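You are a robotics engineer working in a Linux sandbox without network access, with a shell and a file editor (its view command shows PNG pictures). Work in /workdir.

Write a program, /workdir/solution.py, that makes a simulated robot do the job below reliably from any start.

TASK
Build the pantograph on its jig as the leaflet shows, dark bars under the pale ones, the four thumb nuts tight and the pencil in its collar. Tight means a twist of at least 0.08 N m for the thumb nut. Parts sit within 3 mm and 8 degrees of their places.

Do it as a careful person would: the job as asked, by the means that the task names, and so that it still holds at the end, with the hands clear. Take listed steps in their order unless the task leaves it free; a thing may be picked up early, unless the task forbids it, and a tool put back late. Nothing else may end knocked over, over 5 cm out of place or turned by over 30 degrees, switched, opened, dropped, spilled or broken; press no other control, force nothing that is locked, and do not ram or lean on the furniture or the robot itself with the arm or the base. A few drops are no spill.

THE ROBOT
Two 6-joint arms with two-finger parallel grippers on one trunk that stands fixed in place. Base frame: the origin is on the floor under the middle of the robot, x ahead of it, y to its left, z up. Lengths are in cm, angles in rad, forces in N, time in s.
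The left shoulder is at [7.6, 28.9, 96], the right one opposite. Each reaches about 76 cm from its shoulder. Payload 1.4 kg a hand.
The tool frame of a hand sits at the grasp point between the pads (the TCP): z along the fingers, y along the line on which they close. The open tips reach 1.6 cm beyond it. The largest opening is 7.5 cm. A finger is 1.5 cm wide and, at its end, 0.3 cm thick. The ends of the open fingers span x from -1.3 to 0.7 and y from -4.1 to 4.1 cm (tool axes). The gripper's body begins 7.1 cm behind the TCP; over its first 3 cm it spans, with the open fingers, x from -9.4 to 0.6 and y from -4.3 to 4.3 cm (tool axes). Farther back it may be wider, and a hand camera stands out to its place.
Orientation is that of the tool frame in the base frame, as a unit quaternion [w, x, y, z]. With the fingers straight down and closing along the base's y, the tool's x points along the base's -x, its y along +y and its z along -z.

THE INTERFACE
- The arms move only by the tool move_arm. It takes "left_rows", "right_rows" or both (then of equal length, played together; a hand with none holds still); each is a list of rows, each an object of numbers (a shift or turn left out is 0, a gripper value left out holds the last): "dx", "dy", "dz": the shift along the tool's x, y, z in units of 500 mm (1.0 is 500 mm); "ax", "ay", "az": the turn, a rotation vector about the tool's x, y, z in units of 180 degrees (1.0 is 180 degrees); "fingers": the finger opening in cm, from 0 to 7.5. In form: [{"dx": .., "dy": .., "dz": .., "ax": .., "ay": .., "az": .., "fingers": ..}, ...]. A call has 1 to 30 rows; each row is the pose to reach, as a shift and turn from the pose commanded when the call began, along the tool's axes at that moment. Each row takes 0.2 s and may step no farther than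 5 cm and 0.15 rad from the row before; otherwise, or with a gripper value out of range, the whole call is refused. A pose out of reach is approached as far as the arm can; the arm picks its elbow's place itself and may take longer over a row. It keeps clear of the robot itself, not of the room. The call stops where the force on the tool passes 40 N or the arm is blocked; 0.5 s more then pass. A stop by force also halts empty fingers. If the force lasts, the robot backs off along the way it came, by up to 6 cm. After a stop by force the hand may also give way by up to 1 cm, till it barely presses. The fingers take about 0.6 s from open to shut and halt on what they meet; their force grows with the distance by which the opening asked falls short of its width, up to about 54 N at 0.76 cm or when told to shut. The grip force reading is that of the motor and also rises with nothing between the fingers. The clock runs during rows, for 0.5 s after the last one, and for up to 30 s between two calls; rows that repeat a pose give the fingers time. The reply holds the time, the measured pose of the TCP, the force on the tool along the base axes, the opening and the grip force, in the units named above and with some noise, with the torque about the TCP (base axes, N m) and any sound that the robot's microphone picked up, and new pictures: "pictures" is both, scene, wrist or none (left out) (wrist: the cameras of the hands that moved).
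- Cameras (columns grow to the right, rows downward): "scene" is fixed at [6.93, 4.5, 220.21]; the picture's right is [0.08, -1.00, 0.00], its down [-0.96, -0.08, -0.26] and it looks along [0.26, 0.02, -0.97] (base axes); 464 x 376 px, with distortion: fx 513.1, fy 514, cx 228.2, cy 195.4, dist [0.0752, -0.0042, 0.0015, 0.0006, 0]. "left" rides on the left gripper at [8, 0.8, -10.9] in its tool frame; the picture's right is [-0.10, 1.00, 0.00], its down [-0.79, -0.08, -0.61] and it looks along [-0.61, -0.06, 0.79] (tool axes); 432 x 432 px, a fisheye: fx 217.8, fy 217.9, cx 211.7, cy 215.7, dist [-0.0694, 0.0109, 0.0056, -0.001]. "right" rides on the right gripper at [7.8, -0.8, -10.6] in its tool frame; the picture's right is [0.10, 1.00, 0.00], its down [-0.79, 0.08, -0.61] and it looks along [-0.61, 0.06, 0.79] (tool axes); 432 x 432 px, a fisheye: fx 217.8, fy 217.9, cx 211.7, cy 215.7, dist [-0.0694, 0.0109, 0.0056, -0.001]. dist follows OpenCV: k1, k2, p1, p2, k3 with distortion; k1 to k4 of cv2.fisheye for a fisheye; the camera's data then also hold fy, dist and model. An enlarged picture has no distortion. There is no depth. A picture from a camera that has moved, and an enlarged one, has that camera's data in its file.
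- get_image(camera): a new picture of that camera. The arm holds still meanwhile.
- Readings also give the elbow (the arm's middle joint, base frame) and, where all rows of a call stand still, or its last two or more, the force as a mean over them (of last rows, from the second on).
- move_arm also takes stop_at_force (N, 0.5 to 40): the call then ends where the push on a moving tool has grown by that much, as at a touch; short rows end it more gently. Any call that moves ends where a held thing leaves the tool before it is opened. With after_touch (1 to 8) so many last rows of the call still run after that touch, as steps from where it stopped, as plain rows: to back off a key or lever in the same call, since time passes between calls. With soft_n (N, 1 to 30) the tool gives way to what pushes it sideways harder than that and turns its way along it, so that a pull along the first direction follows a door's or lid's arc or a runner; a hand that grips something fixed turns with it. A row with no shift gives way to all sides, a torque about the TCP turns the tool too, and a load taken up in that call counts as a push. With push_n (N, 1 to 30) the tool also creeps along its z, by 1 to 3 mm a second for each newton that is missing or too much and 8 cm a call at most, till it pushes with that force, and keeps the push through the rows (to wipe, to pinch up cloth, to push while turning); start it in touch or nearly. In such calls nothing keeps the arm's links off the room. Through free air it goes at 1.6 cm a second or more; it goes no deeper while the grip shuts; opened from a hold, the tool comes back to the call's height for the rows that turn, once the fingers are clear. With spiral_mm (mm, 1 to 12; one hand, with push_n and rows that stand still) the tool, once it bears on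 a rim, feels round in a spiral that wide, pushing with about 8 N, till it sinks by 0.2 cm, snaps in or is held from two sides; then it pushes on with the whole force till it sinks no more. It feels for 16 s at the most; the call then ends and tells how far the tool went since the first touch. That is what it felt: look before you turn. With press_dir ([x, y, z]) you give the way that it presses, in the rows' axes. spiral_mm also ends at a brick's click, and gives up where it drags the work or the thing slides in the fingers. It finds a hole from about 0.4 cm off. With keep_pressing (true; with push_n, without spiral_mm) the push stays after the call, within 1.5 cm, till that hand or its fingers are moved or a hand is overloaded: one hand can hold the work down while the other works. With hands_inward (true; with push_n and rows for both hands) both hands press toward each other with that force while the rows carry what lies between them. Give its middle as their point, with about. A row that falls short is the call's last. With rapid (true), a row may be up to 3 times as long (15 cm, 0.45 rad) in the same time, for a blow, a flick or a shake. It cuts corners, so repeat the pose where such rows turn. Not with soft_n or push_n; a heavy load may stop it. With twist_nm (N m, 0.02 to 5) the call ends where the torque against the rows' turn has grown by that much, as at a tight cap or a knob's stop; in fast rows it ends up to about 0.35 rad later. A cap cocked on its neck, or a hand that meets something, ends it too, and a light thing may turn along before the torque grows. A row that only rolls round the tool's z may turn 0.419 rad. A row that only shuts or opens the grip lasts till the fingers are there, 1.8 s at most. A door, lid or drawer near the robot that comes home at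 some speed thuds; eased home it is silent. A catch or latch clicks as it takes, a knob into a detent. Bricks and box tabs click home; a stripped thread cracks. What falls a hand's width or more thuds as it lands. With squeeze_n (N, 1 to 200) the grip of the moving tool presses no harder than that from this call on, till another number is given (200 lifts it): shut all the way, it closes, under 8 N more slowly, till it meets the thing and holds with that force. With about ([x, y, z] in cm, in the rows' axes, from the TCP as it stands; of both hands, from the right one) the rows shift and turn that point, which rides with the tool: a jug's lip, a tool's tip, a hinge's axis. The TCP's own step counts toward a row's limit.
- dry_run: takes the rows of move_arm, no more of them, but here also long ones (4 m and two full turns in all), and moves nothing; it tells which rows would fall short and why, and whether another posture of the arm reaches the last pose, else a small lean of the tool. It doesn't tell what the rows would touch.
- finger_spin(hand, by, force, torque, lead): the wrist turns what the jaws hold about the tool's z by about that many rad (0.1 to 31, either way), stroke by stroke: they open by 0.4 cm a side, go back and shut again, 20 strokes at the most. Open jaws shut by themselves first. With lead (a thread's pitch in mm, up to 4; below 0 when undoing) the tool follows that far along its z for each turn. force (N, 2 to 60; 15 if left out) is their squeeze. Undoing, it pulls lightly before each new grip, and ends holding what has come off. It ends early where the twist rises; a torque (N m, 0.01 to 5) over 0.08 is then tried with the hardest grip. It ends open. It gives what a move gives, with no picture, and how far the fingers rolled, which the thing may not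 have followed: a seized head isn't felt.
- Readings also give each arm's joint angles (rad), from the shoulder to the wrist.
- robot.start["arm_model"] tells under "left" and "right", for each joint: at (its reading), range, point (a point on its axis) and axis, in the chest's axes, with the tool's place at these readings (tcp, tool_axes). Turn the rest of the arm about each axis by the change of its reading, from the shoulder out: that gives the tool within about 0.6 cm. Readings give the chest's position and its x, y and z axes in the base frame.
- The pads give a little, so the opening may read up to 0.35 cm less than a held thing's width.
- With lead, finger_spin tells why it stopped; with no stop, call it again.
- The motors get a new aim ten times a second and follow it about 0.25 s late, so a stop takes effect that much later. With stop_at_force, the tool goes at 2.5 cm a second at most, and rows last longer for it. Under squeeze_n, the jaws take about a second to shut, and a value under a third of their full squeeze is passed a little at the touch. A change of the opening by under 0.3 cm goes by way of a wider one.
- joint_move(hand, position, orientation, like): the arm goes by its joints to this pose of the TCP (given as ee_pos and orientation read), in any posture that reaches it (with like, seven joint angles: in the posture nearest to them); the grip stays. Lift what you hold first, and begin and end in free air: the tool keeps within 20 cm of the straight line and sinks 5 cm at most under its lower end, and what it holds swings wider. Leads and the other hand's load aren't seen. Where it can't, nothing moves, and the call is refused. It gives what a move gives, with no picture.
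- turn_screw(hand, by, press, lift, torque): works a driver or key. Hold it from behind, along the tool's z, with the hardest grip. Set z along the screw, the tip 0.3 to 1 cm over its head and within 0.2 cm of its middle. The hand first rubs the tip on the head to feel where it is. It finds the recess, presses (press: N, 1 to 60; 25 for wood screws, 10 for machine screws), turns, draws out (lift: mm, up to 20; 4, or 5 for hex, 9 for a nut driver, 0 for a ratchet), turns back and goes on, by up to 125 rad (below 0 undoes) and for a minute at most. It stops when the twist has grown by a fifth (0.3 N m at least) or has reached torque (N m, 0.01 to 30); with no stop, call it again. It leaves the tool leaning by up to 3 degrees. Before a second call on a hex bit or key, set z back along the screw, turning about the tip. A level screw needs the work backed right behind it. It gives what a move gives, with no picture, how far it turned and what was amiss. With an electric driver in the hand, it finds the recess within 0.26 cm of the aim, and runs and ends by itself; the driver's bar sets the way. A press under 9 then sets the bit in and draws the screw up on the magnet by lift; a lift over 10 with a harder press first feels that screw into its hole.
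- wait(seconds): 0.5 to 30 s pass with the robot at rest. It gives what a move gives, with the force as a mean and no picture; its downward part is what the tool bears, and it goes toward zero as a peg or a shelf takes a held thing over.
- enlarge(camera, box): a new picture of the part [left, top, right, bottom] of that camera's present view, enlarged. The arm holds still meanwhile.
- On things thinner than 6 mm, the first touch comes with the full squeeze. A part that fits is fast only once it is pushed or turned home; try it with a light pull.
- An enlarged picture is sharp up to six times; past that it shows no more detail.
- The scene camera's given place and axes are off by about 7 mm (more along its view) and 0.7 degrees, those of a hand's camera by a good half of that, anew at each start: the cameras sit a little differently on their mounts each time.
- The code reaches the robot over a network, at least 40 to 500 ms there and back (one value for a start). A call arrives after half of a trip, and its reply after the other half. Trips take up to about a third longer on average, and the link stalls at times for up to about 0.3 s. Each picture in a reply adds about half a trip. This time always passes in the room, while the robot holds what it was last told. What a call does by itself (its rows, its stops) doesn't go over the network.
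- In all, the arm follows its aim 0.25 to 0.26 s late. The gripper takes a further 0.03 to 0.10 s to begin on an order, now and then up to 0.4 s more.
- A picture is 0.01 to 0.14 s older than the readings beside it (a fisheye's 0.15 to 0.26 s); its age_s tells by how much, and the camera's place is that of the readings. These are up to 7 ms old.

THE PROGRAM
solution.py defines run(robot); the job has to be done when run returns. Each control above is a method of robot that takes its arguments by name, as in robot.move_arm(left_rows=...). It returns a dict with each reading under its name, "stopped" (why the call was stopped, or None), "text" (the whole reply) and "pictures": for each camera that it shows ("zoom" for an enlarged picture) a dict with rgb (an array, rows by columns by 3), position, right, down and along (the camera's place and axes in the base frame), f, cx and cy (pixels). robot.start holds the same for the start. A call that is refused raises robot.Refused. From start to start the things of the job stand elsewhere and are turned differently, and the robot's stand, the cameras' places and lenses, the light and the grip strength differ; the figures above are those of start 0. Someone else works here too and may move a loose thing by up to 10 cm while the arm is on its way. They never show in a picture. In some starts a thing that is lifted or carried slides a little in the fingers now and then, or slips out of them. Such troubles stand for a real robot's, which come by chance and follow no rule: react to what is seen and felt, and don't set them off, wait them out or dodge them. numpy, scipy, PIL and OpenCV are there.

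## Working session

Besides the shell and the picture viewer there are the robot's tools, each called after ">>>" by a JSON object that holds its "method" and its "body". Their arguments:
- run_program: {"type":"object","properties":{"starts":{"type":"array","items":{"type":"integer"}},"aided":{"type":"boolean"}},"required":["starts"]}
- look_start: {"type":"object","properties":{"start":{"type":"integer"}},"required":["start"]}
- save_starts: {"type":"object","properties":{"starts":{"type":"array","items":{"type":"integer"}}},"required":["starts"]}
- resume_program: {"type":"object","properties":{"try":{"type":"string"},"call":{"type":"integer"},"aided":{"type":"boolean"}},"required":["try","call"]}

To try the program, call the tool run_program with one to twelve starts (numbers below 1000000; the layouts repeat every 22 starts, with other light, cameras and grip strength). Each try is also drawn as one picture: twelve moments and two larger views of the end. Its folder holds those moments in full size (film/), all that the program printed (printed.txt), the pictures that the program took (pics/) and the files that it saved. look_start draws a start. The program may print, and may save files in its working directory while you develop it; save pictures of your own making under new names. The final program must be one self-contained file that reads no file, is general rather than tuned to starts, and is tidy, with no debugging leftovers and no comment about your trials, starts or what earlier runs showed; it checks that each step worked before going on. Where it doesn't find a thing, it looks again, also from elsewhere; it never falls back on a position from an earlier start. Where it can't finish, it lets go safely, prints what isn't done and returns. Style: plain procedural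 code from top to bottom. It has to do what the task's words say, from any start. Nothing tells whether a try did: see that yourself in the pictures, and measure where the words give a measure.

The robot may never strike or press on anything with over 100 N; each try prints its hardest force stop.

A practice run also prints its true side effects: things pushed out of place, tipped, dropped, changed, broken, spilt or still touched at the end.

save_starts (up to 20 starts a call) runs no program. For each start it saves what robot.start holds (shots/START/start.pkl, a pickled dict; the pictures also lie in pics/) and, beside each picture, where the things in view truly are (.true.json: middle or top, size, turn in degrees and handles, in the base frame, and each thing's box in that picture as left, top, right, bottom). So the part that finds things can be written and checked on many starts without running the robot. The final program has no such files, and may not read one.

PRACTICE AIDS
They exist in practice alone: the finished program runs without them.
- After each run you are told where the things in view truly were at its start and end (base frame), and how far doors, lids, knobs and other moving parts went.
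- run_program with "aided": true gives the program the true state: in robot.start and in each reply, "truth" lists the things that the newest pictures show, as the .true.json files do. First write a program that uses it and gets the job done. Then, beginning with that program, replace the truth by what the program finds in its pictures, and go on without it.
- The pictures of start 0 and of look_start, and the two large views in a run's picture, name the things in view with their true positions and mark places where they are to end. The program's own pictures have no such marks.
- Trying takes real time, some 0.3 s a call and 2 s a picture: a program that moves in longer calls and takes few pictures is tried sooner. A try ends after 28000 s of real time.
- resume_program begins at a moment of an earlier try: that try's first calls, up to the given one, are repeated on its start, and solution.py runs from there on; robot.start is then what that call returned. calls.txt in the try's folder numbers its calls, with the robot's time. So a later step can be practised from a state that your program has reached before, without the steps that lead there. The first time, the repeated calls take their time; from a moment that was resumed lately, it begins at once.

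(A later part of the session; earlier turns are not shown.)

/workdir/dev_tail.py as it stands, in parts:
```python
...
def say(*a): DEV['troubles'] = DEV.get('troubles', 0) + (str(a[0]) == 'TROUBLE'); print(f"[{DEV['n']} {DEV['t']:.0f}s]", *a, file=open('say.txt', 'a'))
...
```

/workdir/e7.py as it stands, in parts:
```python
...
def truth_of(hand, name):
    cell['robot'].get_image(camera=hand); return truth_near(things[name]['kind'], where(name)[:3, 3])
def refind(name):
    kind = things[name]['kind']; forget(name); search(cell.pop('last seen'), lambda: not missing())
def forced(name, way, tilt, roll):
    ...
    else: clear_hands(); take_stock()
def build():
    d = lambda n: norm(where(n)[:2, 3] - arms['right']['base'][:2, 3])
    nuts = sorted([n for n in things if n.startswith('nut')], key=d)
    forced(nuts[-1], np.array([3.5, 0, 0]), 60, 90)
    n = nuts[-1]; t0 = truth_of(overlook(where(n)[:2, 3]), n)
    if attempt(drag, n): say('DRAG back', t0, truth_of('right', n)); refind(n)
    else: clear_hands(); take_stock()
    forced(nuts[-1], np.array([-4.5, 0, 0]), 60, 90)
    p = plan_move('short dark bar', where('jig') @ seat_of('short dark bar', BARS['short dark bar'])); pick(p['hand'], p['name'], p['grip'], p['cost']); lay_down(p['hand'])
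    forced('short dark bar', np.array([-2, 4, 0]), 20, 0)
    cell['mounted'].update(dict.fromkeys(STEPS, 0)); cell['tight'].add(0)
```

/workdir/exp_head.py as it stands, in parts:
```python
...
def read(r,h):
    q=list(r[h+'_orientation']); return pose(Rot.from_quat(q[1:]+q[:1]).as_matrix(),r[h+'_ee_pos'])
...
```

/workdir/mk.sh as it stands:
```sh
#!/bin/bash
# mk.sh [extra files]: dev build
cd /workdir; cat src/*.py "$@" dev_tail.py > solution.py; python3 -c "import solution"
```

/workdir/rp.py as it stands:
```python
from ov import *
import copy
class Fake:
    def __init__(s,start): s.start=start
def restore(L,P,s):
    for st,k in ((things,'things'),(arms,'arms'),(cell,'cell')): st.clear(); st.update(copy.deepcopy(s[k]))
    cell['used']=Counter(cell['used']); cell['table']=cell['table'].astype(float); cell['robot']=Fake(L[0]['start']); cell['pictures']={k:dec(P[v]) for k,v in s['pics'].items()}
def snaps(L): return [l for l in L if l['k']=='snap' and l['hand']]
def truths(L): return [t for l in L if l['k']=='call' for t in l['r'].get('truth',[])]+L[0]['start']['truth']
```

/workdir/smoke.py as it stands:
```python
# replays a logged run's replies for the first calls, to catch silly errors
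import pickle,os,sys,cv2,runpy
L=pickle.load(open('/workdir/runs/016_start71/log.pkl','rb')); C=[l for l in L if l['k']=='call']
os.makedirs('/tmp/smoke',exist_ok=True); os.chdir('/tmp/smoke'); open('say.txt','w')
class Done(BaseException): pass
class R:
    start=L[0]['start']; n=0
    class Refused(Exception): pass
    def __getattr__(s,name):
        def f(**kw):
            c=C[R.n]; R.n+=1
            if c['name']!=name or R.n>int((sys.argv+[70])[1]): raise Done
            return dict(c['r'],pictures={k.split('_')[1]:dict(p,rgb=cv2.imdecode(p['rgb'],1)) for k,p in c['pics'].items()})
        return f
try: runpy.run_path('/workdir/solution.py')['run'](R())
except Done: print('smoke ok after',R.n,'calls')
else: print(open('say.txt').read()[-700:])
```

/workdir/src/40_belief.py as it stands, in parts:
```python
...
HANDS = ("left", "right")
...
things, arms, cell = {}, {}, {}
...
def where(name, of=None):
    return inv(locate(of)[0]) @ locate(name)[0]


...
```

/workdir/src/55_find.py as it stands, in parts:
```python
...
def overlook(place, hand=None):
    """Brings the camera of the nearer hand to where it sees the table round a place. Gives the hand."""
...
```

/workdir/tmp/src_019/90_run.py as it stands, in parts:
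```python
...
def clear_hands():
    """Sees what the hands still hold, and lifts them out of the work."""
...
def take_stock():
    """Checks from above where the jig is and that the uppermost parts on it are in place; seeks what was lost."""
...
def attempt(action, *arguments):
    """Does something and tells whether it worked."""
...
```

```bash
cd /workdir && cat src/10_geometry.py src/40_belief.py
```

```text
# ---------------------------------------------------------------- geometry

def pose(turn=None, place=(0, 0, 0)):
    T = np.eye(4)
    if turn is not None:
        T[:3, :3] = turn
    T[:3, 3] = place
    return T


def rotation(vector):
    return cv2.Rodrigues(np.array(vector, float))[0]


def rotation_vector(turn):
    return Rotation.from_matrix(turn).as_rotvec()


def upright(place, yaw=0.0):
    return pose(rotation([0, 0, yaw]), place)


def shift(x, y, z):
    return pose(None, (x, y, z))


def twist(v):
    """The pose of a shift v[:3] and a turn v[3:]."""
    return pose(rotation(v[3:6]), v[:3])


def untwist(T):
    return np.r_[T[:3, 3], rotation_vector(T[:3, :3])]


def difference(to, of):
    """Shift and turn, along the base axes, that lead from one pose to another."""
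    return np.r_[to[:3, 3] - of[:3, 3], rotation_vector(to[:3, :3] @ of[:3, :3].T)]


def displaced(T, v):
    return pose(rotation(v[3:]) @ T[:3, :3], T[:3, 3] + v[:3])


def apply(T, points):
    return np.asarray(points, float) @ T[:3, :3].T + T[:3, 3]


def adjoint(T):
    """Takes a small twist in the frame T to the frame that T is given in."""
    A = np.zeros((6, 6))
    A[:3, :3] = A[3:, 3:] = T[:3, :3]
    A[:3, 3:] = np.cross(T[:3, 3], T[:3, :3].T).T
    return A


def unit(v):
    v = np.asarray(v, float)
    return v / (norm(v, axis=-1, keepdims=True) + 1e-12)


def yaw_of(T):
    return np.arctan2(T[1, 0], T[0, 0])


def lean(T):
    """The angle between a tool's fingers and straight down."""
    return np.arccos(np.clip(-T[2, 2], -1, 1))


def wrapped(angle, period=2 * np.pi):
    return (angle + period / 2) % period - period / 2


def spread(x, y, z, about_x, about_y, about_z):
    """A pose covariance from deviations in cm and degrees."""
    return np.diag(np.r_[x, y, z, np.radians([about_x, about_y, about_z])] ** 2)


def along_axes(T, doubt):
    """A pose covariance along the axes of the pose T."""
    turn = block_diag(T[:3, :3], T[:3, :3])
    return turn.T @ doubt @ turn


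# ---------------------------------------------------------------- cameras

def given_camera(pic):
    axes = np.array([pic["right"], pic["down"], pic["along"]], float).T
    return pose(Rotation.from_matrix(axes).as_matrix(), pic["position"])


def lens_scale(k, s):
    return 1 + s * (k[0] + s * (k[1] + s * (k[2] + s * k[3])))


def radial_lens(k, a, b):
    s = np.minimum(a * a + b * b, 4)
    scale = lens_scale([k[0], k[1], k[4], 0], s)
    return (a * scale + 2 * k[2] * a * b + k[3] * (s + 2 * a * a),
            b * scale + k[2] * (s + 2 * b * b) + 2 * k[3] * a * b)


def lens_middle(pic):
    """cx and cy count from the picture's corner, and a fisheye's picture lies a trifle off its enlargements."""
    return np.array([pic["cx"], pic["cy"]]) - ([0.7, 0.6] if pic.get("model") == "fisheye" else 0.5)


def project(pic, points):
    """Pixels of points given in the camera's frame."""
    x, y, z = np.moveaxis(np.asarray(points, float), -1, 0)
    if pic.get("model") == "fisheye":
        r = np.hypot(x, y) + 1e-12
        angle = np.minimum(np.arctan2(r, z), 1.7)
        scale = angle * lens_scale(pic["dist"], angle * angle) / r
        a, b = x * scale, y * scale
    else:
        a, b = x / np.maximum(z, 1e-2), y / np.maximum(z, 1e-2)
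        if "dist" in pic:
            a, b = radial_lens(pic["dist"], a, b)
    return np.stack([pic["f"] * a, pic.get("fy", pic["f"]) * b], -1) + lens_middle(pic)


def rays(pic, pixels):
    """Unit directions, in the camera's frame, of pixels."""
    a, b = np.moveaxis((pixels - lens_middle(pic)) / [pic["f"], pic.get("fy", pic["f"])], -1, 0)
    if pic.get("model") == "fisheye":
        angle = r = np.hypot(a, b) + 1e-12
        for _ in range(8):
            angle = r / lens_scale(pic["dist"], angle * angle)
        return np.stack([a / r * np.sin(angle), b / r * np.sin(angle), np.cos(angle)], -1)
    x, y = a, b
    for _ in range(6 if "dist" in pic else 0):
        u, v = radial_lens(pic["dist"], x, y)
        x, y = x + a - u, y + b - v
    return unit(np.stack([x, y, np.ones_like(x)], -1))


def in_picture(pic, pixels, margin=3):
    rows, columns = pic["rgb"].shape[:2]
    u, v = pixels[..., 0], pixels[..., 1]
    inside = (u > margin) & (v > margin) & (u < columns - 1 - margin) & (v < rows - 1 - margin)
    if pic.get("model") == "fisheye":
        inside &= np.hypot(u - pic["cx"], v - pic["cy"]) < 1.02 * pic["f"] - margin
    return inside


def sample(image, pixels):
    pixels = np.asarray(pixels, np.float32)
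    return cv2.remap(image, pixels[..., 0], pixels[..., 1], cv2.INTER_CUBIC, borderMode=cv2.BORDER_REPLICATE)


# ---------------------------------------------------------------- the arms' kinematics

HANDS = ("left", "right")
SHOULDER, UPPER_ARM, FOREARM, WRIST, TOOL = 2.0, 26.4, (-6.0, 24.5), 7.4, (4.4, 0, 16.63)
LINKS = np.array([(0, 0, 0), (SHOULDER, 0, 0), (0, 0, UPPER_ARM), (FOREARM[0], 0, FOREARM[1]), (0, 0, WRIST), (0, 0, 0)])
AXES = np.eye(3)[[2, 1, 1, 1, 0, 2]]
STRAIGHT = np.array([0, 0, 0, 0, np.pi / 2, 0])
LIMITS = np.array([(-2.5, -1.45, 0.55, -1.45, 0.15, -1.87), (2.5, 2.0, 2.85, 1.45, 3.0, 1.87)])


def chain(q):
    """The tool's pose in the arm's base, the twist of each joint and the weight's torque on it."""
    T, twists, places = pose(), [], []
    for link, axis, angle in zip(LINKS, AXES, q - STRAIGHT):
        T = T @ pose(rotation(axis * angle), link)
        twists.append(T[:3, :3] @ axis)
        places.append(T[:3, 3])
    axes, places, T = np.array(twists), np.array(places), T @ shift(*TOOL)
    radii = np.r_[places[:5], apply(T, [[-4.4, 0, -11]])] @ [np.cos(q[0]), np.sin(q[0]), 0]
    weights = np.array([0, 0, 0.10, 0.045, 0.08, 0.08])
    torques = [(radii[k:] - radii[k]) @ weights[k:] for k in (1, 2, 3)]
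    return T, np.c_[np.cross(places, axes), axes].T, np.r_[0, torques, 0, 0]


def unchain(T):
    """The joint angles for a pose of the tool in the arm's base; out of reach the elbow is straight."""
    wrist = apply(T, -np.array(TOOL))
    waist = np.arctan2(wrist[1], wrist[0])
    R = rotation([0, 0, -waist]) @ T[:3, :3]
    pitch = np.arctan2(R[0, 2], R[2, 2]) % (2 * np.pi)
    out, up = np.hypot(*wrist[:2]) - WRIST * np.sin(pitch) - SHOULDER, wrist[2] - WRIST * np.cos(pitch)
    forearm = np.hypot(*FOREARM)
    bend = np.arccos(np.clip((out ** 2 + up ** 2 - UPPER_ARM ** 2 - forearm ** 2) / (2 * UPPER_ARM * forearm), -1, 1))
    shoulder = np.arctan2(out, up) - np.arctan2(forearm * np.sin(bend), UPPER_ARM + forearm * np.cos(bend))
    elbow = bend - np.arctan2(*FOREARM)
    return STRAIGHT + [waist, shoulder, elbow, pitch - shoulder - elbow, -np.arcsin(R[1, 2]), np.arctan2(R[1, 0], R[1, 1])]


def leeway(q):
    """How far the joints are from their limits; below zero a pose is out of reach."""
    return min((q - LIMITS[0]).min(), (LIMITS[1] - q).min())


# ---------------------------------------------------------------- what is believed about the cell
# Things form a tree: each has a pose in the frame of what carries it. One Kalman filter holds the
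# doubt about all these poses and about the errors in the arms' joints.

things, arms, cell = {}, {}, {}


def new_unknowns(doubt):
    known = len(cell["doubt"])
    cell["doubt"] = block_diag(cell["doubt"], doubt)
    return slice(known, known + len(doubt))


def put(name, kind, carrier, T, doubt):
    """Sets a thing's pose anew, forgetting what was known of it."""
    if name not in cell["unknowns"]:
        cell["unknowns"][name] = new_unknowns(doubt)
    at = cell["unknowns"][name]
    cell["doubt"][at] = cell["doubt"][:, at] = 0
    cell["doubt"][at, at] = doubt
    things[name] = dict(kind=kind, carrier=carrier, pose=T, at=at)


def loosen(name, doubt):
    """Allows for a thing having moved a little."""
    at = things[name]["at"]
    cell["doubt"][at, at] += doubt


def recast(name, T):
    """Takes a thing to have the pose T in what was its own frame so far."""
    at, change = things[name]["at"], adjoint(inv(T))
    cell["doubt"][at] = change @ cell["doubt"][at]
    cell["doubt"][:, at] = cell["doubt"][:, at] @ change.T
    things[name]["pose"] = things[name]["pose"] @ T


def forget(name):
    """Drops a part from the belief, noting where to begin the search for it."""
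    cell["last seen"] = where(name)[:2, 3]
    cell["mounted"] = {step: part for step, part in cell["mounted"].items() if part != name}
    cell["tight"].discard(name)
    if name == "pencil" and "block" in things and norm(where(name, "block")[:2, 3]) < 1:
        del things["block"]
    del things[name]


def error_terms(q, side):
    """How offset, slack, play and sag add up to the error of each joint."""
    return np.hstack([np.eye(6), np.eye(6), np.diag(side), np.diag(chain(q)[2])])


def locate(name):
    """A thing's pose in the base frame, and its twist for a change of each unknown."""
    if name is None:
        return pose(), np.zeros((6, len(cell["doubt"])))
    T, G = locate(things[name]["carrier"])
    if name in arms:
        arm = arms[name]
        terms = error_terms(arm["joints"], arm["side"])
        tool, twists, _ = chain(arm["joints"] + terms @ arm["errors"])
        G[:, arm["at"]] = adjoint(T) @ twists @ terms
        T = T @ tool
    T = T @ things[name]["pose"]
    G[:, things[name]["at"]] = adjoint(T)
    return T, G


def where(name, of=None):
    return inv(locate(of)[0]) @ locate(name)[0]


def relation(name, of):
    """A thing's pose in another's frame, and its twist, along its own axes, for each unknown."""
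    (T, G), (U, V) = locate(name), locate(of)
    return inv(U) @ T, adjoint(inv(T)) @ (G - V)


def hand_over(name, carrier, doubt, T=None):
    """Lets something else carry a thing from now on; T is its new pose in the base frame, if it has moved."""
    relative, H = relation(name, carrier)
    at, change = things[name]["at"], np.eye(len(cell["doubt"]))
    change[at] = H
    cell["doubt"] = change @ cell["doubt"] @ change.T
    cell["doubt"][at, at] += doubt
    things[name].update(carrier=carrier, pose=relative if T is None else inv(where(carrier)) @ T)


def learn(H, before, change, after):
    """Takes in that a relation, with the doubt before, has been found changed, with the doubt after."""
    gain = cell["doubt"] @ H.T @ inv(before)
    step = gain @ change
    doubt = cell["doubt"] - gain @ (before - after) @ gain.T
    cell["doubt"] = (doubt + doubt.T) / 2
    for thing in things.values():
        thing["pose"] = thing["pose"] @ twist(step[thing["at"]])
    for arm in arms.values():
        arm["errors"] = arm["errors"] + step[arm["at"]]


def tell(name, of, T, doubt):
    """Takes in that a thing has about the pose T in another's frame."""
    frame, H = relation(name, of)
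    before = H @ cell["doubt"] @ H.T + 1e-9 * np.eye(6)
    after = inv(inv(before) + inv(doubt))
    learn(H, before, after @ inv(doubt) @ untwist(inv(frame) @ T), after)


def tool_at(hand, q, side):
    """Where the tool truly is at these readings of the joints."""
    return where(hand + " base") @ chain(q + error_terms(q, side) @ arms[hand]["errors"])[0] @ things[hand]["pose"]


def joints_for(hand, T, side=np.zeros(6)):
    """What the joints will read when the tool truly has this pose."""
    q = unchain(inv(things[hand + " base"]["pose"]) @ T @ inv(things[hand]["pose"]))
    return q - error_terms(q, side) @ arms[hand]["errors"]


def read_pose(reply, hand):
    w, x, y, z = reply[hand + "_orientation"]
    return pose(Rotation.from_quat([x, y, z, w]).as_matrix(), reply[hand + "_ee_pos"])


def read_joints(reply, hand, base):
    """The joints' readings, refined by the finer reading of the tool's pose."""
    mirror = [-1, 1, 1, 1, -1, -1] if hand == "left" else 1
    q = STRAIGHT + (np.delete(reply[hand + "_joint angles"], 2) - STRAIGHT) * mirror
    T, twists, _ = chain(q)
    weights = np.array([0.08, 0.08, 0.08, 0.8, 0.8, 0.8])
    J = weights[:, None] * (adjoint(shift(*-T[:3, 3])) @ twists)
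    return q + np.linalg.solve(J.T @ J + np.eye(6), J.T @ (weights * difference(inv(base) @ read_pose(reply, hand), T)))


def take_readings(reply):
    for hand, arm in arms.items():
        if hand + "_ee_pos" not in reply:
            continue
        q = read_joints(reply, hand, arm["base"])
        way = np.maximum(abs(q - arm["joints"]) - 0.001, 0)
        arm.update(joints=q, opening=reply[hand + "_grip_width"], readings=reply,
                   side=np.tanh((arm["aim"] + SAG - q) / (0.12 * FRICTION)) if way.any() or arm["driven"] else arm["side"],
                   driven=False)
        kept, slack = np.exp(-way / 0.15), np.arange(6, 12) + arm["at"].start
        arm["errors"][6:12] *= kept
        cell["doubt"][slack] *= kept[:, None]
        cell["doubt"][:, slack] *= kept
        cell["doubt"][slack, slack] += (1 - kept ** 2) * np.radians(0.15) ** 2


def begin(robot):
    """Sets up the belief from the first readings."""
    for store in (things, arms, cell):
        store.clear()
    cell.update(robot=robot, doubt=np.zeros((0, 0)), unknowns={}, pictures={}, mounted={}, tight=set(), used=Counter(),
                table=np.zeros((2, *CELLS)))
    start = robot.start
    for hand in HANDS:
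        base = shift(*start["arm_model"][hand]["point"][0][:2], round(start["chest position"][2], 1))
        q = read_joints(start, hand, base)
        deviations = np.radians(np.r_[1.4, 1.0, 1.0, 2.5, 2.7, 2.5, np.repeat([0.15, 0.05, 0.15], 6)])
        arms[hand] = dict(base=base, joints=q, aim=q, side=np.zeros(6), driven=False, adrift=True, holds=None,
                          friction=np.ones((2, 6)), at=new_unknowns(np.diag(deviations ** 2)),
                          errors=np.r_[np.zeros(12), -PLAY, np.zeros(6)])
        put(hand + " base", None, None, base, spread(0.7, 0.7, 0.4, 0.3, 0.3, 0.1))
        put(hand, "hand", hand + " base", pose(), spread(0.2, 0.2, 0.3, 0.3, 0.3, 0.1))
        put(hand + " camera", None, hand, inv(read_pose(start, hand)) @ given_camera(start["pictures"][hand]),
            spread(0.35, 0.35, 0.5, 0.35, 0.35, 0.35))
    take_readings(start)
```

```bash
cd /workdir && python3 - <<'EOF'
e6=open('e6.py').read(); e7=open('e7.py').read()
e7=e7[:e7.index('def build():')]
pre='''
_build6 = build
def build():
    d = lambda n: min(norm(where(n)[:2, 3] - arms[h]['base'][:2, 3]) for h in HANDS)
    n = max([n for n in things if n.startswith('nut')], key=d)
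    if d(n) > 66.5:
        forced(n, np.array([72.5 - d(n), 0, 0]), 60, 90)
        if n in things: say('DRAG pushed to', d(n))
        if n in things:
            t0 = truth_of(overlook(where(n)[:2, 3]), n)
            if attempt(drag, n): say('DRAG back', t0, truth_of('right', n)); refind(n)
            else: clear_hands(); take_stock()
    _build6()
'''
open('e8.py','w').write(e6+e7+pre)
EOF
./mk.sh e8.py && python3 smoke.py && cat t49.py | head -20 && timeout 500 python3 t49.py 2>&1 | tail -8; ls runs | sed 's/.*start//' | sort -n | uniq | tr '\n' ' '
```

```text
smoke ok after 69 calls
from rp import *
ims=[]
for r in ('021_start125','019_start125'):
    L,P=load_log(r); s=[l for l in L if l['k']=='snap' and l['n']<250][-1]; restore(L,P,s)
    if 'short dark bar' not in things: put('short dark bar','short dark bar',None,upright((51.8,49,75.4),.19),spread(1,1,1,1,1,1))
    pl=list(resting_places('short dark bar',[pose()])); print(r,s['n'],len(pl),[ (int(T[0,3]),int(T[1,3]),round(np.degrees(yaw_of(T)))) for T in pl[:60]])
    v,w=cell['table']; im=np.dstack([(v>.5*w+.1)*200,(relief([],0)>74.1)*255,(w>0)*80]).astype(np.uint8); ims.append(im)
save('/workdir/tmp/a.png',tile(ims,2))
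021_start125 76 95 [(38, -8, 90), (39, -6, 105), (38, -12, 90), (39, -10, 75), (38, -16, 90), (52, 0, 90), (39, -14, 75), (37, 18, 90), (51, -2, 105), (51, 2, 75), (38, -20, 90), (53, 4, 90), (39, -18, 75), (52, 0, 45), (38, 22, 90), (52, 6, 75), (39, 20, 75), (52, -2, 135), (53, 8, 90), (54, 2, 60), (38, -24, 90), (52, 4, 45), (43, -14, 150), (51, 12, 105), (38, 26, 90), (53, 8, 120), (53, -4, 165), (54, 4, 15), (53, 16, 90), (55, -4, 0), (41, -24, 120), (59, 6, 105), (46, -20, 60), (57, 8, 60), (53, 10, 165), (59, -4, 45), (58, 4, 150), (52, 16, 45), (39, 32, 105), (58, 10, 15), (43, -28, 165), (44, -28, 0), (59, 18, 120), (43, 30, 165), (57, 20, 15), (54, -26, 30), (58, -26, 165), (56, 30, 15), (41, 22, 90), (39, -22, 105), (53, 2, 30), (39, 24, 75), (39, 24, 105), (55, -4, 135), (55, 4, 45), (54, 10, 105), (41, 26, 90), (52, 10, 135), (56, 8, 120), (38, 30, 90)]
019_start125 218 85 [(38, -8, 90), (39, -6, 105), (37, 10, 90), (39, 8, 75), (38, -12, 90), (41, -10, 90), (37, 14, 90), (40, 12, 90), (38, -16, 90), (41, -10, 120), (39, -14, 75), (37, 18, 90), (53, 0, 90), (40, 16, 90), (52, 2, 75), (38, -20, 90), (53, 4, 90), (51, -2, 120), (39, -18, 75), (37, 22, 90), (52, 0, 45), (40, 20, 90), (43, -14, 135), (52, 4, 45), (53, 8, 105), (41, -22, 105), (53, -4, 150), (37, 28, 90), (51, 12, 120), (42, 26, 90), (40, 24, 60), (45, -22, 75), (56, 6, 135), (56, 4, 15), (59, -4, 45), (37, 34, 90), (58, -6, 0), (59, -6, 165), (43, -26, 150), (43, 28, 15), (44, -28, 0), (43, 30, 165), (59, 18, 135), (50, -28, 165), (53, -26, 30), (59, -24, 0), (58, -26, 165), (56, 30, 15), (39, -18, 105), (53, 2, 30), (53, 6, 60), (41, 22, 75), (39, 24, 105), (38, 26, 75), (52, 10, 135), (46, -20, 60), (59, 4, 120), (55, -6, 165), (42, -24, 120), (55, 8, 150)]
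0 1 3 4 5 7 9 10 11 15 18 22 23 24 27 29 31 32 33 35 37 39 40 41 44 46 49 51 55 59 62 63 68 71 75 77 78 80 81 82 83 84 88 90 92 93 95 97 99 103 104 105 106 108 112 114 115 116 118 121 125 126 127 128 129 130 150 
```

>>> {"method": "run_program", "body": {"starts": [132,133,135,139,141,142,144,145,146,153,147,172], "aided": true}}

```text
start 132: the program ran to its end; ended at 1256 s after 775 calls; force stops 0; side effects: none; picture: runs/022_start132/film.png
truly, at the start (base frame, cm): pantograph jig middle [45.7, -3.0, 76.5], turned -90.0 degrees; pivot post middle [61.1, -36.0, 76.3], turned 0.0 degrees; pivot post middle [27.4, -21.7, 76.3], turned -33.0 degrees; pivot post middle [61.8, -16.8, 76.3], turned 169.0 degrees; pivot post middle [42.0, -26.7, 76.3], turned -129.0 degrees; long dark bar middle [39.1, 29.3, 75.7], turned 9.0 degrees; short dark bar middle [37.5, 39.2, 75.7], turned 9.0 degrees; short pale bar middle [40.0, 24.4, 75.7], turned 9.0 degrees; long pale bar middle [38.3, 34.2, 76.4], turned 9.0 degrees; red pencil stub middle [59.7, -26.3, 78.7], turned 117.0 degrees; thumb nut middle [30.1, -8.2, 74.7], turned 99.0 degrees; thumb nut middle [33.5, -25.5, 74.7], turned -172.0 degrees; thumb nut middle [48.8, -29.0, 74.7], turned -79.0 degrees; thumb nut middle [30.0, -2.9, 74.7], turned -134.0 degrees; bar rest middle [38.7, 31.8, 74.7], turned -81.0 degrees
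truly, at the end (base frame, cm): pantograph jig middle [45.7, -3.0, 76.5], turned -90.0 degrees; pivot post middle [54.2, -3.0, 77.5], turned -1.0 degrees; pivot post middle [46.2, 4.7, 77.5], turned -92.0 degrees; pivot post middle [38.2, -3.0, 77.5], turned -180.0 degrees; pivot post middle [46.2, -10.7, 77.5], turned 179.0 degrees; long dark bar middle [46.2, 4.8, 77.9], turned -44.0 degrees; short dark bar middle [42.2, -6.9, 77.9], turned -44.0 degrees; short pale bar middle [42.2, 0.9, 78.5], turned 44.0 degrees; long pale bar middle [46.2, -10.8, 79.2], turned -136.0 degrees; red pencil stub middle [38.1, -18.5, 80.2], turned -105.0 degrees; thumb nut middle [38.2, -3.0, 80.1], turned 110.0 degrees; thumb nut middle [46.2, -10.7, 80.1], turned -153.0 degrees; thumb nut middle [54.2, -3.0, 79.5], turned -54.0 degrees; thumb nut middle [46.2, 4.7, 80.1], turned -119.0 degrees; bar rest middle [38.7, 31.8, 74.7], turned -81.0 degrees; address label middle [49.2, 54.5, 81.5], turned -90.0 degrees

start 133: the program ran to its end; ended at 168 s after 96 calls; force stops 0; side effects: none; picture: runs/022_start133/film.png
truly, at the start (base frame, cm): pantograph jig middle [40.7, -3.0, 76.5], turned -90.0 degrees; pivot post middle [25.5, -27.3, 76.3], turned -58.0 degrees; pivot post middle [47.8, -25.1, 76.3], turned 74.0 degrees; pivot post middle [29.2, -36.6, 76.3], turned 64.0 degrees; pivot post middle [48.8, -35.1, 76.3], turned -142.0 degrees; long dark bar middle [41.1, 26.1, 75.7], turned -12.0 degrees; short dark bar middle [43.2, 35.9, 75.7], turned -12.0 degrees; short pale bar middle [40.1, 21.3, 75.7], turned -12.0 degrees; long pale bar middle [42.2, 31.0, 76.4], turned -12.0 degrees; red pencil stub middle [60.5, -27.8, 78.7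], turned 69.0 degrees; thumb nut middle [34.0, -30.3, 74.7], turned -115.0 degrees; thumb nut middle [23.5, -1.2, 74.7], turned 13.0 degrees; thumb nut middle [30.0, -25.5, 74.7], turned 39.0 degrees; thumb nut middle [42.3, -32.7, 74.7], turned -157.0 degrees; bar rest middle [41.7, 28.6, 74.7], turned -102.0 degrees; leaflet middle [71.8, 5.5, 87.3], turned -106.0 degrees
truly, at the end (base frame, cm): pantograph jig middle [40.7, -3.0, 76.5], turned -90.0 degrees; pivot post middle [25.5, -27.3, 76.3], turned -58.0 degrees; pivot post middle [47.8, -25.1, 76.3], turned 74.0 degrees; pivot post middle [43.5, -27.2, 76.3], turned 75.0 degrees; pivot post middle [48.8, -35.1, 76.3], turned -142.0 degrees; long dark bar middle [41.1, 26.1, 75.7], turned -12.0 degrees; short dark bar middle [43.2, 35.9, 75.7], turned -12.0 degrees; short pale bar middle [40.1, 21.3, 75.7], turned -12.0 degrees; long pale bar middle [42.2, 31.0, 76.4], turned -12.0 degrees; red pencil stub middle [60.5, -27.8, 78.7], turned 69.0 degrees; thumb nut middle [34.0, -30.3, 74.7], turned -115.0 degrees; thumb nut middle [23.5, -1.2, 74.7], turned 13.0 degrees; thumb nut middle [30.0, -25.5, 74.7], turned 39.0 degrees; thumb nut middle [42.3, -32.7, 74.7], turned -157.0 degrees; address label middle [44.2, 54.5, 81.5], turned -90.0 degrees; bar rest middle [41.7, 28.6, 74.7], turned -102.0 degrees

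start 135: the program ran to its end; ended at 1140 s after 754 calls; force stops 0; side effects: panto bar tracer is still touched; picture: runs/022_start135/film.png
truly, at the start (base frame, cm): pantograph jig middle [40.7, -3.0, 76.5], turned -90.0 degrees; pivot post middle [23.9, -30.3, 76.3], turned -138.0 degrees; pivot post middle [39.2, -26.2, 76.3], turned -73.0 degrees; pivot post middle [32.1, -35.4, 76.3], turned 115.0 degrees; pivot post middle [22.5, -24.1, 76.3], turned -28.0 degrees; long dark bar middle [34.9, 26.8, 75.7], turned -3.0 degrees; short dark bar middle [35.5, 36.8, 75.7], turned -3.0 degrees; short pale bar middle [34.6, 21.8, 75.7], turned -3.0 degrees; long pale bar middle [35.2, 31.8, 76.4], turned -3.0 degrees; red pencil stub middle [50.0, -27.6, 78.7], turned 84.0 degrees; thumb nut middle [25.7, -13.1, 74.7], turned 37.0 degrees; thumb nut middle [23.1, 3.1, 74.7], turned -71.0 degrees; thumb nut middle [58.7, -21.5, 74.7], turned 144.0 degrees; thumb nut middle [43.2, -28.6, 74.7], turned -26.0 degrees; pencil block middle [50.0, -27.7, 76.0], turned 84.0 degrees; bar rest middle [35.0, 29.3, 74.7], turned -93.0 degrees
truly, at the end (base frame, cm): pantograph jig middle [40.7, -3.0, 76.5], turned -90.0 degrees; pivot post middle [41.2, -10.8, 77.5], turned -180.0 degrees; pivot post middle [49.2, -3.0, 77.5], turned -89.0 degrees; pivot post middle [41.2, 4.7, 77.5], turned -180.0 degrees; pivot post middle [33.2, -3.0, 77.5], turned 0.0 degrees; long dark bar middle [41.2, 4.8, 77.9], turned -44.0 degrees; short dark bar middle [28.9, 38.8, 92.0], turned 17.0 degrees; short pale bar middle [34.6, 21.8, 75.7], turned -3.0 degrees; long pale bar middle [35.2, 31.8, 76.4], turned -3.0 degrees; red pencil stub middle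 [50.0, -27.6, 78.7], turned 84.0 degrees; thumb nut middle [25.7, -13.1, 74.7], turned 37.0 degrees; thumb nut middle [23.1, 3.1, 74.7], turned -71.0 degrees; thumb nut middle [58.7, -21.5, 74.7], turned 144.0 degrees; thumb nut middle [43.2, -28.6, 74.7], turned -26.0 degrees; bar rest middle [35.0, 29.3, 74.7], turned -93.0 degrees; address label middle [44.2, 54.5, 81.5], turned -90.0 degrees

start 139: the program ran to its end; ended at 715 s after 405 calls; force stops 0; side effects: none; picture: runs/022_start139/film.png
truly, at the start (base frame, cm): pantograph jig middle [40.5, -2.0, 76.5], turned 84.0 degrees; pivot post middle [43.7, -34.3, 76.3], turned 64.0 degrees; pivot post middle [23.2, -25.4, 76.3], turned 20.0 degrees; pivot post middle [51.9, -36.1, 76.3], turned 162.0 degrees; pivot post middle [56.9, -9.0, 76.3], turned -131.0 degrees; long dark bar middle [39.7, 26.0, 75.7], turned 0.0 degrees; short dark bar middle [39.7, 36.0, 75.7], turned 0.0 degrees; short pale bar middle [39.7, 21.0, 75.7], turned 0.0 degrees; long pale bar middle [34.7, 41.8, 75.0], turned 6.0 degrees; red pencil stub middle [64.4, -27.7, 78.7], turned 78.0 degrees; thumb nut middle [41.0, -28.0, 74.7], turned 68.0 degrees; thumb nut middle [22.6, -18.5, 74.7], turned -136.0 degrees; thumb nut middle [33.7, -35.5, 74.7], turned 70.0 degrees; thumb nut middle [28.0, -28.2, 74.7], turned 143.0 degrees; bar rest middle [39.7, 28.5, 74.7], turned -90.0 degrees; pencil block middle [64.4, -27.8, 76.0], turned 78.0 degrees
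truly, at the end (base frame, cm): pantograph jig middle [40.5, -2.0, 76.5], turned 84.0 degrees; pivot post middle [32.1, -1.0, 77.5], turned 174.0 degrees; pivot post middle [39.2, -9.6, 77.5], turned 83.0 degrees; pivot post middle [40.9, 5.8, 77.5], turned 173.0 degrees; pivot post middle [48.0, -2.8, 77.5], turned 174.0 degrees; long dark bar middle [39.2, -9.6, 77.9], turned -51.0 degrees; short dark bar middle [48.1, 21.8, 75.0], turned -57.0 degrees; short pale bar middle [39.7, 21.2, 75.7], turned -3.0 degrees; long pale bar middle [34.7, 41.8, 75.0], turned 6.0 degrees; red pencil stub middle [64.4, -27.7, 78.7], turned 78.0 degrees; thumb nut middle [41.0, -28.0, 74.7], turned 68.0 degrees; thumb nut middle [22.6, -18.5, 74.7], turned -136.0 degrees; thumb nut middle [33.7, -35.5, 74.7], turned 70.0 degrees; thumb nut middle [28.0, -28.2, 74.7], turned 143.0 degrees; address label middle [44.2, 54.5, 81.5], turned -90.0 degrees; bar rest middle [39.7, 28.5, 74.7], turned -90.0 degrees

start 141: the program ran to its end; ended at 521 s after 286 calls; force stops 0; side effects: none; picture: runs/022_start141/film.png
truly, at the start (base frame, cm): pantograph jig middle [45.7, -3.0, 76.5], turned -90.0 degrees; pivot post middle [28.1, -28.2, 76.3], turned -139.0 degrees; pivot post middle [45.7, -32.6, 76.3], turned 20.0 degrees; pivot post middle [40.4, -29.1, 76.3], turned 139.0 degrees; pivot post middle [47.1, -28.5, 76.3], turned -90.0 degrees; long dark bar middle [44.4, 25.1, 75.7], turned -7.0 degrees; short dark bar middle [45.6, 35.1, 75.7], turned -7.0 degrees; short pale bar middle [43.8, 20.2, 75.7], turned -7.0 degrees; long pale bar middle [50.4, 42.2, 75.0], turned -168.0 degrees; red pencil stub middle [62.9, -29.0, 78.7], turned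 81.0 degrees; thumb nut middle [30.5, -36.2, 74.7], turned -47.0 degrees; thumb nut middle [36.0, -32.4, 74.7], turned -171.0 degrees; thumb nut middle [50.5, -37.2, 74.7], turned -177.0 degrees; thumb nut middle [53.5, -25.0, 74.7], turned -11.0 degrees; pencil block middle [62.9, -29.1, 76.0], turned 81.0 degrees; bar rest middle [44.7, 27.6, 74.7], turned -97.0 degrees
truly, at the end (base frame, cm): pantograph jig middle [45.7, -3.0, 76.5], turned -90.0 degrees; pivot post middle [46.2, 4.7, 77.5], turned 180.0 degrees; pivot post middle [46.2, -10.8, 77.5], turned 90.0 degrees; pivot post middle [54.2, -3.0, 77.5], turned -180.0 degrees; pivot post middle [38.2, -3.0, 77.5], turned -90.0 degrees; long dark bar middle [46.3, 20.3, 76.3], turned -16.0 degrees; short dark bar middle [45.6, 35.1, 75.7], turned -7.0 degrees; short pale bar middle [43.8, 20.2, 75.7], turned -7.0 degrees; long pale bar middle [50.4, 42.2, 75.0], turned -168.0 degrees; red pencil stub middle [62.9, -29.0, 78.7], turned 81.0 degrees; thumb nut middle [30.5, -36.2, 74.7], turned -47.0 degrees; thumb nut middle [36.0, -32.4, 74.7], turned -171.0 degrees; thumb nut middle [50.5, -37.2, 74.7], turned -177.0 degrees; thumb nut middle [53.5, -25.0, 74.7], turned -11.0 degrees; bar rest middle [44.7, 27.6, 74.7], turned -97.0 degrees; address label middle [49.2, 54.5, 81.5], turned -90.0 degrees

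start 142: the program ran to its end; ended at 2303 s after 1157 calls; force stops 0; side effects: none; picture: runs/022_start142/film.png
truly, at the start (base frame, cm): pantograph jig middle [45.7, -3.0, 76.5], turned -90.0 degrees; pivot post middle [54.3, -36.1, 76.3], turned 42.0 degrees; pivot post middle [33.0, -31.7, 76.3], turned -53.0 degrees; pivot post middle [65.1, -34.3, 76.3], turned -60.0 degrees; pivot post middle [58.9, -34.8, 76.3], turned 132.0 degrees; long dark bar middle [50.3, 25.8, 75.7], turned 8.0 degrees; short dark bar middle [48.9, 35.7, 75.7], turned 8.0 degrees; short pale bar middle [51.0, 20.9, 75.7], turned 8.0 degrees; long pale bar middle [49.6, 30.8, 76.4], turned 8.0 degrees; red pencil stub middle [49.7, -28.3, 78.7], turned 80.0 degrees; thumb nut middle [31.6, -25.1, 74.7], turned -138.0 degrees; thumb nut middle [30.7, -5.1, 74.7], turned 93.0 degrees; thumb nut middle [55.3, -40.0, 74.7], turned -84.0 degrees; thumb nut middle [37.9, -36.5, 74.7], turned -148.0 degrees; address label middle [49.2, 54.5, 81.5], turned -90.0 degrees; bar rest middle [50.0, 28.3, 74.7], turned -82.0 degrees
truly, at the end (base frame, cm): pantograph jig middle [45.7, -3.0, 76.5], turned -90.0 degrees; pivot post middle [46.2, 4.8, 77.5], turned 90.0 degrees; pivot post middle [54.2, -3.0, 77.5], turned -87.0 degrees; pivot post middle [38.2, -3.0, 77.5], turned -90.0 degrees; long dark bar middle [46.2, 4.8, 77.9], turned -44.0 degrees; short dark bar middle [42.3, -6.9, 77.9], turned -44.0 degrees; short pale bar middle [42.3, 0.9, 78.5], turned 44.0 degrees; long pale bar middle [46.2, -10.7, 79.2], turned -136.0 degrees; red pencil stub middle [49.7, -28.3, 78.7], turned 80.0 degrees; thumb nut middle [54.2, -3.0, 79.5], turned -124.0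 degrees; thumb nut middle [46.2, 4.8, 80.1], turned 49.0 degrees; thumb nut middle [29.4, -9.8, 74.7], turned -176.0 degrees; thumb nut middle [46.2, -10.8, 80.1], turned -93.0 degrees; address label middle [49.2, 54.5, 81.5], turned -90.0 degrees; pencil block middle [49.7, -28.4, 76.0], turned 80.0 degrees; bar rest middle [49.9, 28.3, 74.7], turned -82.0 degrees

start 144: the program ran to its end; ended at 694 s after 315 calls; force stops 0; side effects: none; picture: runs/022_start144/film.png
truly, at the start (base frame, cm): pantograph jig middle [49.9, -19.2, 76.5], turned 87.0 degrees; pivot post middle [35.1, -45.3, 76.3], turned -138.0 degrees; pivot post middle [33.2, -19.8, 76.3], turned -57.0 degrees; pivot post middle [43.3, -41.6, 76.3], turned -120.0 degrees; pivot post middle [42.9, -47.6, 76.3], turned 155.0 degrees; long dark bar middle [51.4, 13.2, 75.7], turned 28.0 degrees; short dark bar middle [46.7, 22.1, 75.7], turned 28.0 degrees; short pale bar middle [53.8, 8.8, 75.7], turned 28.0 degrees; long pale bar middle [49.1, 17.6, 76.4], turned 28.0 degrees; red pencil stub middle [69.1, -47.2, 78.7], turned 115.0 degrees; thumb nut middle [66.1, -17.7, 74.7], turned 97.0 degrees; thumb nut middle [35.8, -53.9, 74.7], turned 3.0 degrees; thumb nut middle [30.8, -33.0, 74.7], turned 138.0 degrees; thumb nut middle [60.3, -47.0, 74.7], turned 75.0 degrees; address label middle [54.2, 39.5, 81.5], turned -90.0 degrees; label feeder middle [56.8, 39.5, 77.7], turned -90.0 degrees
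truly, at the end (base frame, cm): pantograph jig middle [49.9, -19.2, 76.5], turned 87.0 degrees; pivot post middle [47.6, -39.3, 74.8], turned -43.0 degrees; pivot post middle [41.4, -18.7, 77.5], turned -93.0 degrees; pivot post middle [32.0, -0.9, 74.8], turned -30.0 degrees; pivot post middle [49.1, -26.9, 77.5], turned -93.0 degrees; long dark bar middle [51.4, 13.2, 75.7], turned 28.0 degrees; short dark bar middle [46.7, 22.1, 75.7], turned 28.0 degrees; short pale bar middle [53.8, 8.8, 75.7], turned 28.0 degrees; long pale bar middle [49.1, 17.6, 76.4], turned 28.0 degrees; red pencil stub middle [69.1, -47.2, 78.7], turned 115.0 degrees; thumb nut middle [66.1, -17.7, 74.7], turned 97.0 degrees; thumb nut middle [35.8, -53.9, 74.7], turned 3.0 degrees; thumb nut middle [30.8, -33.0, 74.7], turned 138.0 degrees; thumb nut middle [60.3, -47.0, 74.7], turned 75.0 degrees; address label middle [54.2, 39.5, 81.5], turned -90.0 degrees; red tape gun middle [51.1, 53.2, 76.9], turned 5.0 degrees

start 145: the program ran to its end; ended at 574 s after 288 calls; force stops 0; side effects: none; picture: runs/022_start145/film.png
truly, at the start (base frame, cm): pantograph jig middle [45.0, -14.3, 76.5], turned 79.0 degrees; pivot post middle [27.2, -18.7, 76.3], turned 6.0 degrees; pivot post middle [38.8, -46.4, 76.3], turned -49.0 degrees; pivot post middle [67.2, -43.7, 76.3], turned -178.0 degrees; pivot post middle [28.0, -38.4, 76.3], turned 20.0 degrees; long dark bar middle [40.1, 17.0, 75.7], turned 16.0 degrees; short dark bar middle [37.3, 26.6, 75.7], turned 16.0 degrees; short pale bar middle [41.5, 12.2, 75.7], turned 16.0 degrees; long pale bar middle [38.7, 21.8, 76.4], turned 16.0 degrees; red pencil stub middle [55.7, -39.2, 78.7], turned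 76.0 degrees; thumb nut middle [52.1, -48.5, 74.7], turned -93.0 degrees; thumb nut middle [26.2, -31.7, 74.7], turned 28.0 degrees; thumb nut middle [62.5, -39.7, 74.7], turned 150.0 degrees; thumb nut middle [61.5, -46.5, 74.7], turned 42.0 degrees; bar rest middle [39.4, 19.4, 74.7], turned -74.0 degrees; pencil block middle [55.7, -39.2, 76.0], turned 76.0 degrees
truly, at the end (base frame, cm): pantograph jig middle [45.0, -14.3, 76.5], turned 79.0 degrees; pivot post middle [43.1, -21.9, 77.5], turned -11.0 degrees; pivot post middle [36.7, -12.8, 77.5], turned -11.0 degrees; pivot post middle [52.4, -15.7, 77.5], turned 169.0 degrees; pivot post middle [45.9, -6.6, 77.5], turned -10.0 degrees; long dark bar middle [40.2, 11.1, 76.3], turned 7.0 degrees; short dark bar middle [37.3, 26.6, 75.7], turned 16.0 degrees; short pale bar middle [41.5, 12.1, 75.7], turned 15.0 degrees; long pale bar middle [38.7, 21.8, 76.4], turned 16.0 degrees; red pencil stub middle [55.7, -39.2, 78.7], turned 76.0 degrees; thumb nut middle [52.1, -48.5, 74.7], turned -93.0 degrees; thumb nut middle [26.2, -31.7, 74.7], turned 28.0 degrees; thumb nut middle [62.5, -39.7, 74.7], turned 150.0 degrees; thumb nut middle [61.5, -46.5, 74.7], turned 42.0 degrees; address label middle [49.2, 44.5, 81.5], turned -90.0 degrees; bar rest middle [39.4, 19.4, 74.7], turned -74.0 degrees

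start 146: the program ran to its end; ended at 1921 s after 1053 calls; force stops 1, the hardest at 40 N; side effects: none; picture: runs/022_start146/film.png
truly, at the start (base frame, cm): pantograph jig middle [45.7, -3.0, 76.5], turned -90.0 degrees; pivot post middle [41.9, -31.1, 76.3], turned -125.0 degrees; pivot post middle [53.3, -33.1, 76.3], turned 8.0 degrees; pivot post middle [68.6, -31.6, 76.3], turned -58.0 degrees; pivot post middle [61.3, -14.3, 76.3], turned -174.0 degrees; long dark bar middle [46.2, 27.7, 75.7], turned 14.0 degrees; short dark bar middle [43.7, 37.4, 75.7], turned 14.0 degrees; short pale bar middle [47.4, 22.9, 75.7], turned 14.0 degrees; long pale bar middle [44.8, 34.1, 76.4], turned -165.0 degrees; red pencil stub middle [59.1, -34.8, 78.7], turned 71.0 degrees; thumb nut middle [40.8, -37.8, 74.7], turned -17.0 degrees; thumb nut middle [66.8, -22.5, 74.7], turned -60.0 degrees; thumb nut middle [30.2, -3.8, 74.7], turned -128.0 degrees; thumb nut middle [41.9, -26.5, 74.7], turned -77.0 degrees; bar rest middle [45.6, 30.2, 74.7], turned -76.0 degrees; pencil block middle [59.1, -34.9, 76.0], turned 71.0 degrees
truly, at the end (base frame, cm): pantograph jig middle [45.7, -3.0, 76.5], turned -90.0 degrees; pivot post middle [46.3, -10.7, 77.5], turned 90.0 degrees; pivot post middle [38.2, -3.0, 77.5], turned 1.0 degrees; pivot post middle [46.2, 4.8, 77.5], turned 179.0 degrees; long dark bar middle [46.2, 4.8, 77.9], turned -44.0 degrees; short dark bar middle [42.3, -6.9, 77.9], turned -44.0 degrees; short pale bar middle [42.3, 0.9, 78.5], turned 44.0 degrees; long pale bar middle [46.3, -10.7, 79.2], turned -136.0 degrees; red pencil stub middle [30.4, 16.9, 74.4], turned -61.0 degrees; thumb nut middle [38.2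, -3.0, 80.1], turned 90.0 degrees; thumb nut middle [46.3, -10.7, 80.1], turned 149.0 degrees; thumb nut middle [46.2, 4.8, 80.1], turned -117.0 degrees; thumb nut middle [54.2, -3.0, 79.5], turned -9.0 degrees; bar rest middle [45.6, 30.1, 74.7], turned -76.0 degrees; address label middle [49.2, 54.5, 81.5], turned -90.0 degrees; label feeder middle [51.8, 54.5, 77.7], turned -90.0 degrees

start 153: the program ran to its end; ended at 2301 s after 1131 calls; force stops 0; side effects: panto nut elbow is still touched; picture: runs/022_start153/film.png
truly, at the start (base frame, cm): pantograph jig middle [45.7, -3.0, 76.5], turned -90.0 degrees; pivot post middle [34.4, -29.9, 76.3], turned -124.0 degrees; pivot post middle [50.8, -25.1, 76.3], turned -97.0 degrees; pivot post middle [61.4, 0.6, 76.3], turned -160.0 degrees; pivot post middle [39.2, -29.9, 76.3], turned 163.0 degrees; long dark bar middle [46.5, 31.0, 75.7], turned 15.0 degrees; short dark bar middle [43.9, 40.7, 75.7], turned 15.0 degrees; short pale bar middle [47.8, 26.2, 75.7], turned 15.0 degrees; long pale bar middle [45.2, 35.9, 76.4], turned 15.0 degrees; red pencil stub middle [45.3, -29.2, 78.7], turned 95.0 degrees; thumb nut middle [39.7, -37.2, 74.7], turned 129.0 degrees; thumb nut middle [59.7, -29.6, 74.7], turned 84.0 degrees; thumb nut middle [60.9, -10.7, 74.7], turned -110.0 degrees; thumb nut middle [28.7, -27.0, 74.7], turned -48.0 degrees; pencil block middle [45.3, -29.3, 76.0], turned 95.0 degrees; bar rest middle [45.9, 33.4, 74.7], turned -75.0 degrees
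truly, at the end (base frame, cm): pantograph jig middle [45.7, -3.0, 76.5], turned -90.0 degrees; pivot post middle [38.2, -3.0, 77.5], turned 0.0 degrees; pivot post middle [54.2, -3.0, 77.5], turned -93.0 degrees; pivot post middle [46.2, 4.8, 77.5], turned 178.0 degrees; pivot post middle [46.2, -10.7, 77.5], turned 1.0 degrees; long dark bar middle [46.2, 4.8, 77.9], turned -44.0 degrees; short dark bar middle [42.2, -6.9, 77.9], turned -44.0 degrees; short pale bar middle [42.2, 0.9, 78.5], turned 44.0 degrees; long pale bar middle [46.2, -10.7, 79.2], turned -136.0 degrees; red pencil stub middle [45.5, -29.3, 78.7], turned 97.0 degrees; thumb nut middle [27.4, -5.3, 75.6], turned -41.0 degrees; thumb nut middle [54.2, -3.0, 79.5], turned 113.0 degrees; thumb nut middle [46.2, -10.7, 80.1], turned -90.0 degrees; thumb nut middle [46.2, 4.8, 80.1], turned -49.0 degrees; pencil block middle [45.4, -29.3, 76.0], turned 97.0 degrees; bar rest middle [45.9, 33.4, 74.7], turned -75.0 degrees

start 147: the program ran to its end; ended at 714 s after 380 calls; force stops 0; side effects: none; picture: runs/022_start147/film.png
truly, at the start (base frame, cm): pantograph jig middle [55.7, 7.0, 76.5], turned -90.0 degrees; pivot post middle [40.2, 10.8, 76.3], turned 36.0 degrees; pivot post middle [47.6, -23.9, 76.3], turned 81.0 degrees; pivot post middle [50.9, -20.1, 76.3], turned -113.0 degrees; pivot post middle [42.0, -18.2, 76.3], turned -62.0 degrees; long dark bar middle [53.6, 39.2, 75.7], turned 11.0 degrees; short dark bar middle [51.7, 49.0, 75.7], turned 11.0 degrees; short pale bar middle [54.5, 34.3, 75.7], turned 11.0 degrees; long pale bar middle [52.7, 44.1, 76.4], turned 11.0 degrees; red pencil stub middle [61.2, -15.8, 78.7], turned 96.0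 degrees; thumb nut middle [70.5, -23.5, 74.7], turned 66.0 degrees; thumb nut middle [72.7, -18.4, 74.7], turned 59.0 degrees; thumb nut middle [55.7, -18.4, 74.7], turned 18.0 degrees; thumb nut middle [40.6, 0.7, 74.7], turned 139.0 degrees; bar rest middle [53.1, 41.7, 74.7], turned -79.0 degrees
truly, at the end (base frame, cm): pantograph jig middle [55.7, 7.0, 76.5], turned -90.0 degrees; pivot post middle [56.2, 14.7, 77.5], turned 90.0 degrees; pivot post middle [56.2, -0.7, 77.5], turned 90.0 degrees; pivot post middle [48.2, 7.0, 77.5], turned -90.0 degrees; pivot post middle [64.2, 7.0, 77.5], turned 0.0 degrees; long dark bar middle [56.2, 14.8, 77.9], turned -44.0 degrees; short dark bar middle [56.5, 17.3, 76.3], turned -42.0 degrees; short pale bar middle [54.5, 34.3, 75.7], turned 11.0 degrees; long pale bar middle [52.7, 44.1, 76.4], turned 11.0 degrees; red pencil stub middle [61.2, -15.8, 78.7], turned 96.0 degrees; thumb nut middle [69.9, -23.5, 74.9], turned 69.0 degrees; thumb nut middle [71.5, -18.1, 75.0], turned 86.0 degrees; thumb nut middle [55.7, -18.4, 74.7], turned 18.0 degrees; thumb nut middle [40.6, 0.7, 74.7], turned 139.0 degrees; bar rest middle [53.1, 41.7, 74.7], turned -79.0 degrees

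start 172: the program ran to its end; ended at 2304 s after 1008 calls; force stops 0; side effects: none; picture: runs/022_start172/film.png
truly, at the start (base frame, cm): pantograph jig middle [50.7, -3.0, 76.5], turned -90.0 degrees; pivot post middle [63.2, -30.6, 76.3], turned 132.0 degrees; pivot post middle [41.7, -27.2, 76.3], turned 141.0 degrees; pivot post middle [32.0, -36.8, 76.3], turned -144.0 degrees; pivot post middle [39.9, -37.6, 76.3], turned 40.0 degrees; long dark bar middle [51.3, 27.0, 75.7], turned -32.0 degrees; short dark bar middle [56.7, 35.4, 75.7], turned -32.0 degrees; short pale bar middle [48.6, 22.8, 75.7], turned -32.0 degrees; long pale bar middle [54.0, 31.2, 76.4], turned -32.0 degrees; red pencil stub middle [55.7, -31.1, 78.7], turned 115.0 degrees; thumb nut middle [35.2, 1.0, 74.7], turned -58.0 degrees; thumb nut middle [37.6, -25.8, 74.7], turned 88.0 degrees; thumb nut middle [75.5, -34.5, 74.7], turned -123.0 degrees; thumb nut middle [35.8, -7.5, 74.7], turned -161.0 degrees; pencil block middle [55.7, -31.2, 76.0], turned 115.0 degrees; bar rest middle [52.7, 29.1, 74.7], turned -122.0 degrees
truly, at the end (base frame, cm): pantograph jig middle [50.7, -3.0, 76.5], turned -90.0 degrees; pivot post middle [43.2, -3.0, 77.5], turned 90.0 degrees; pivot post middle [51.2, -10.7, 77.5], turned -179.0 degrees; pivot post middle [51.2, 4.7, 77.5], turned -88.0 degrees; pivot post middle [59.2, -3.0, 77.5], turned 89.0 degrees; long dark bar middle [51.2, 4.8, 77.9], turned -44.0 degrees; short dark bar middle [47.2, -6.9, 77.9], turned -44.0 degrees; short pale bar middle [47.2, 0.9, 78.5], turned -136.0 degrees; long pale bar middle [51.2, -10.7, 79.2], turned -137.0 degrees; red pencil stub middle [55.7, -31.1, 78.7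], turned 115.0 degrees; thumb nut middle [51.2, -10.7, 80.1], turned -173.0 degrees; thumb nut middle [59.2, -3.0, 79.5], turned 61.0 degrees; thumb nut middle [79.5, -34.3, 75.0], turned 41.0 degrees; thumb nut middle [51.2, 4.7, 80.1], turned -144.0 degrees; pencil block middle [55.7, -31.2, 76.0], turned 115.0 degrees; leaflet middle [80.3, -4.8, 87.3], turned -89.0 degrees
```

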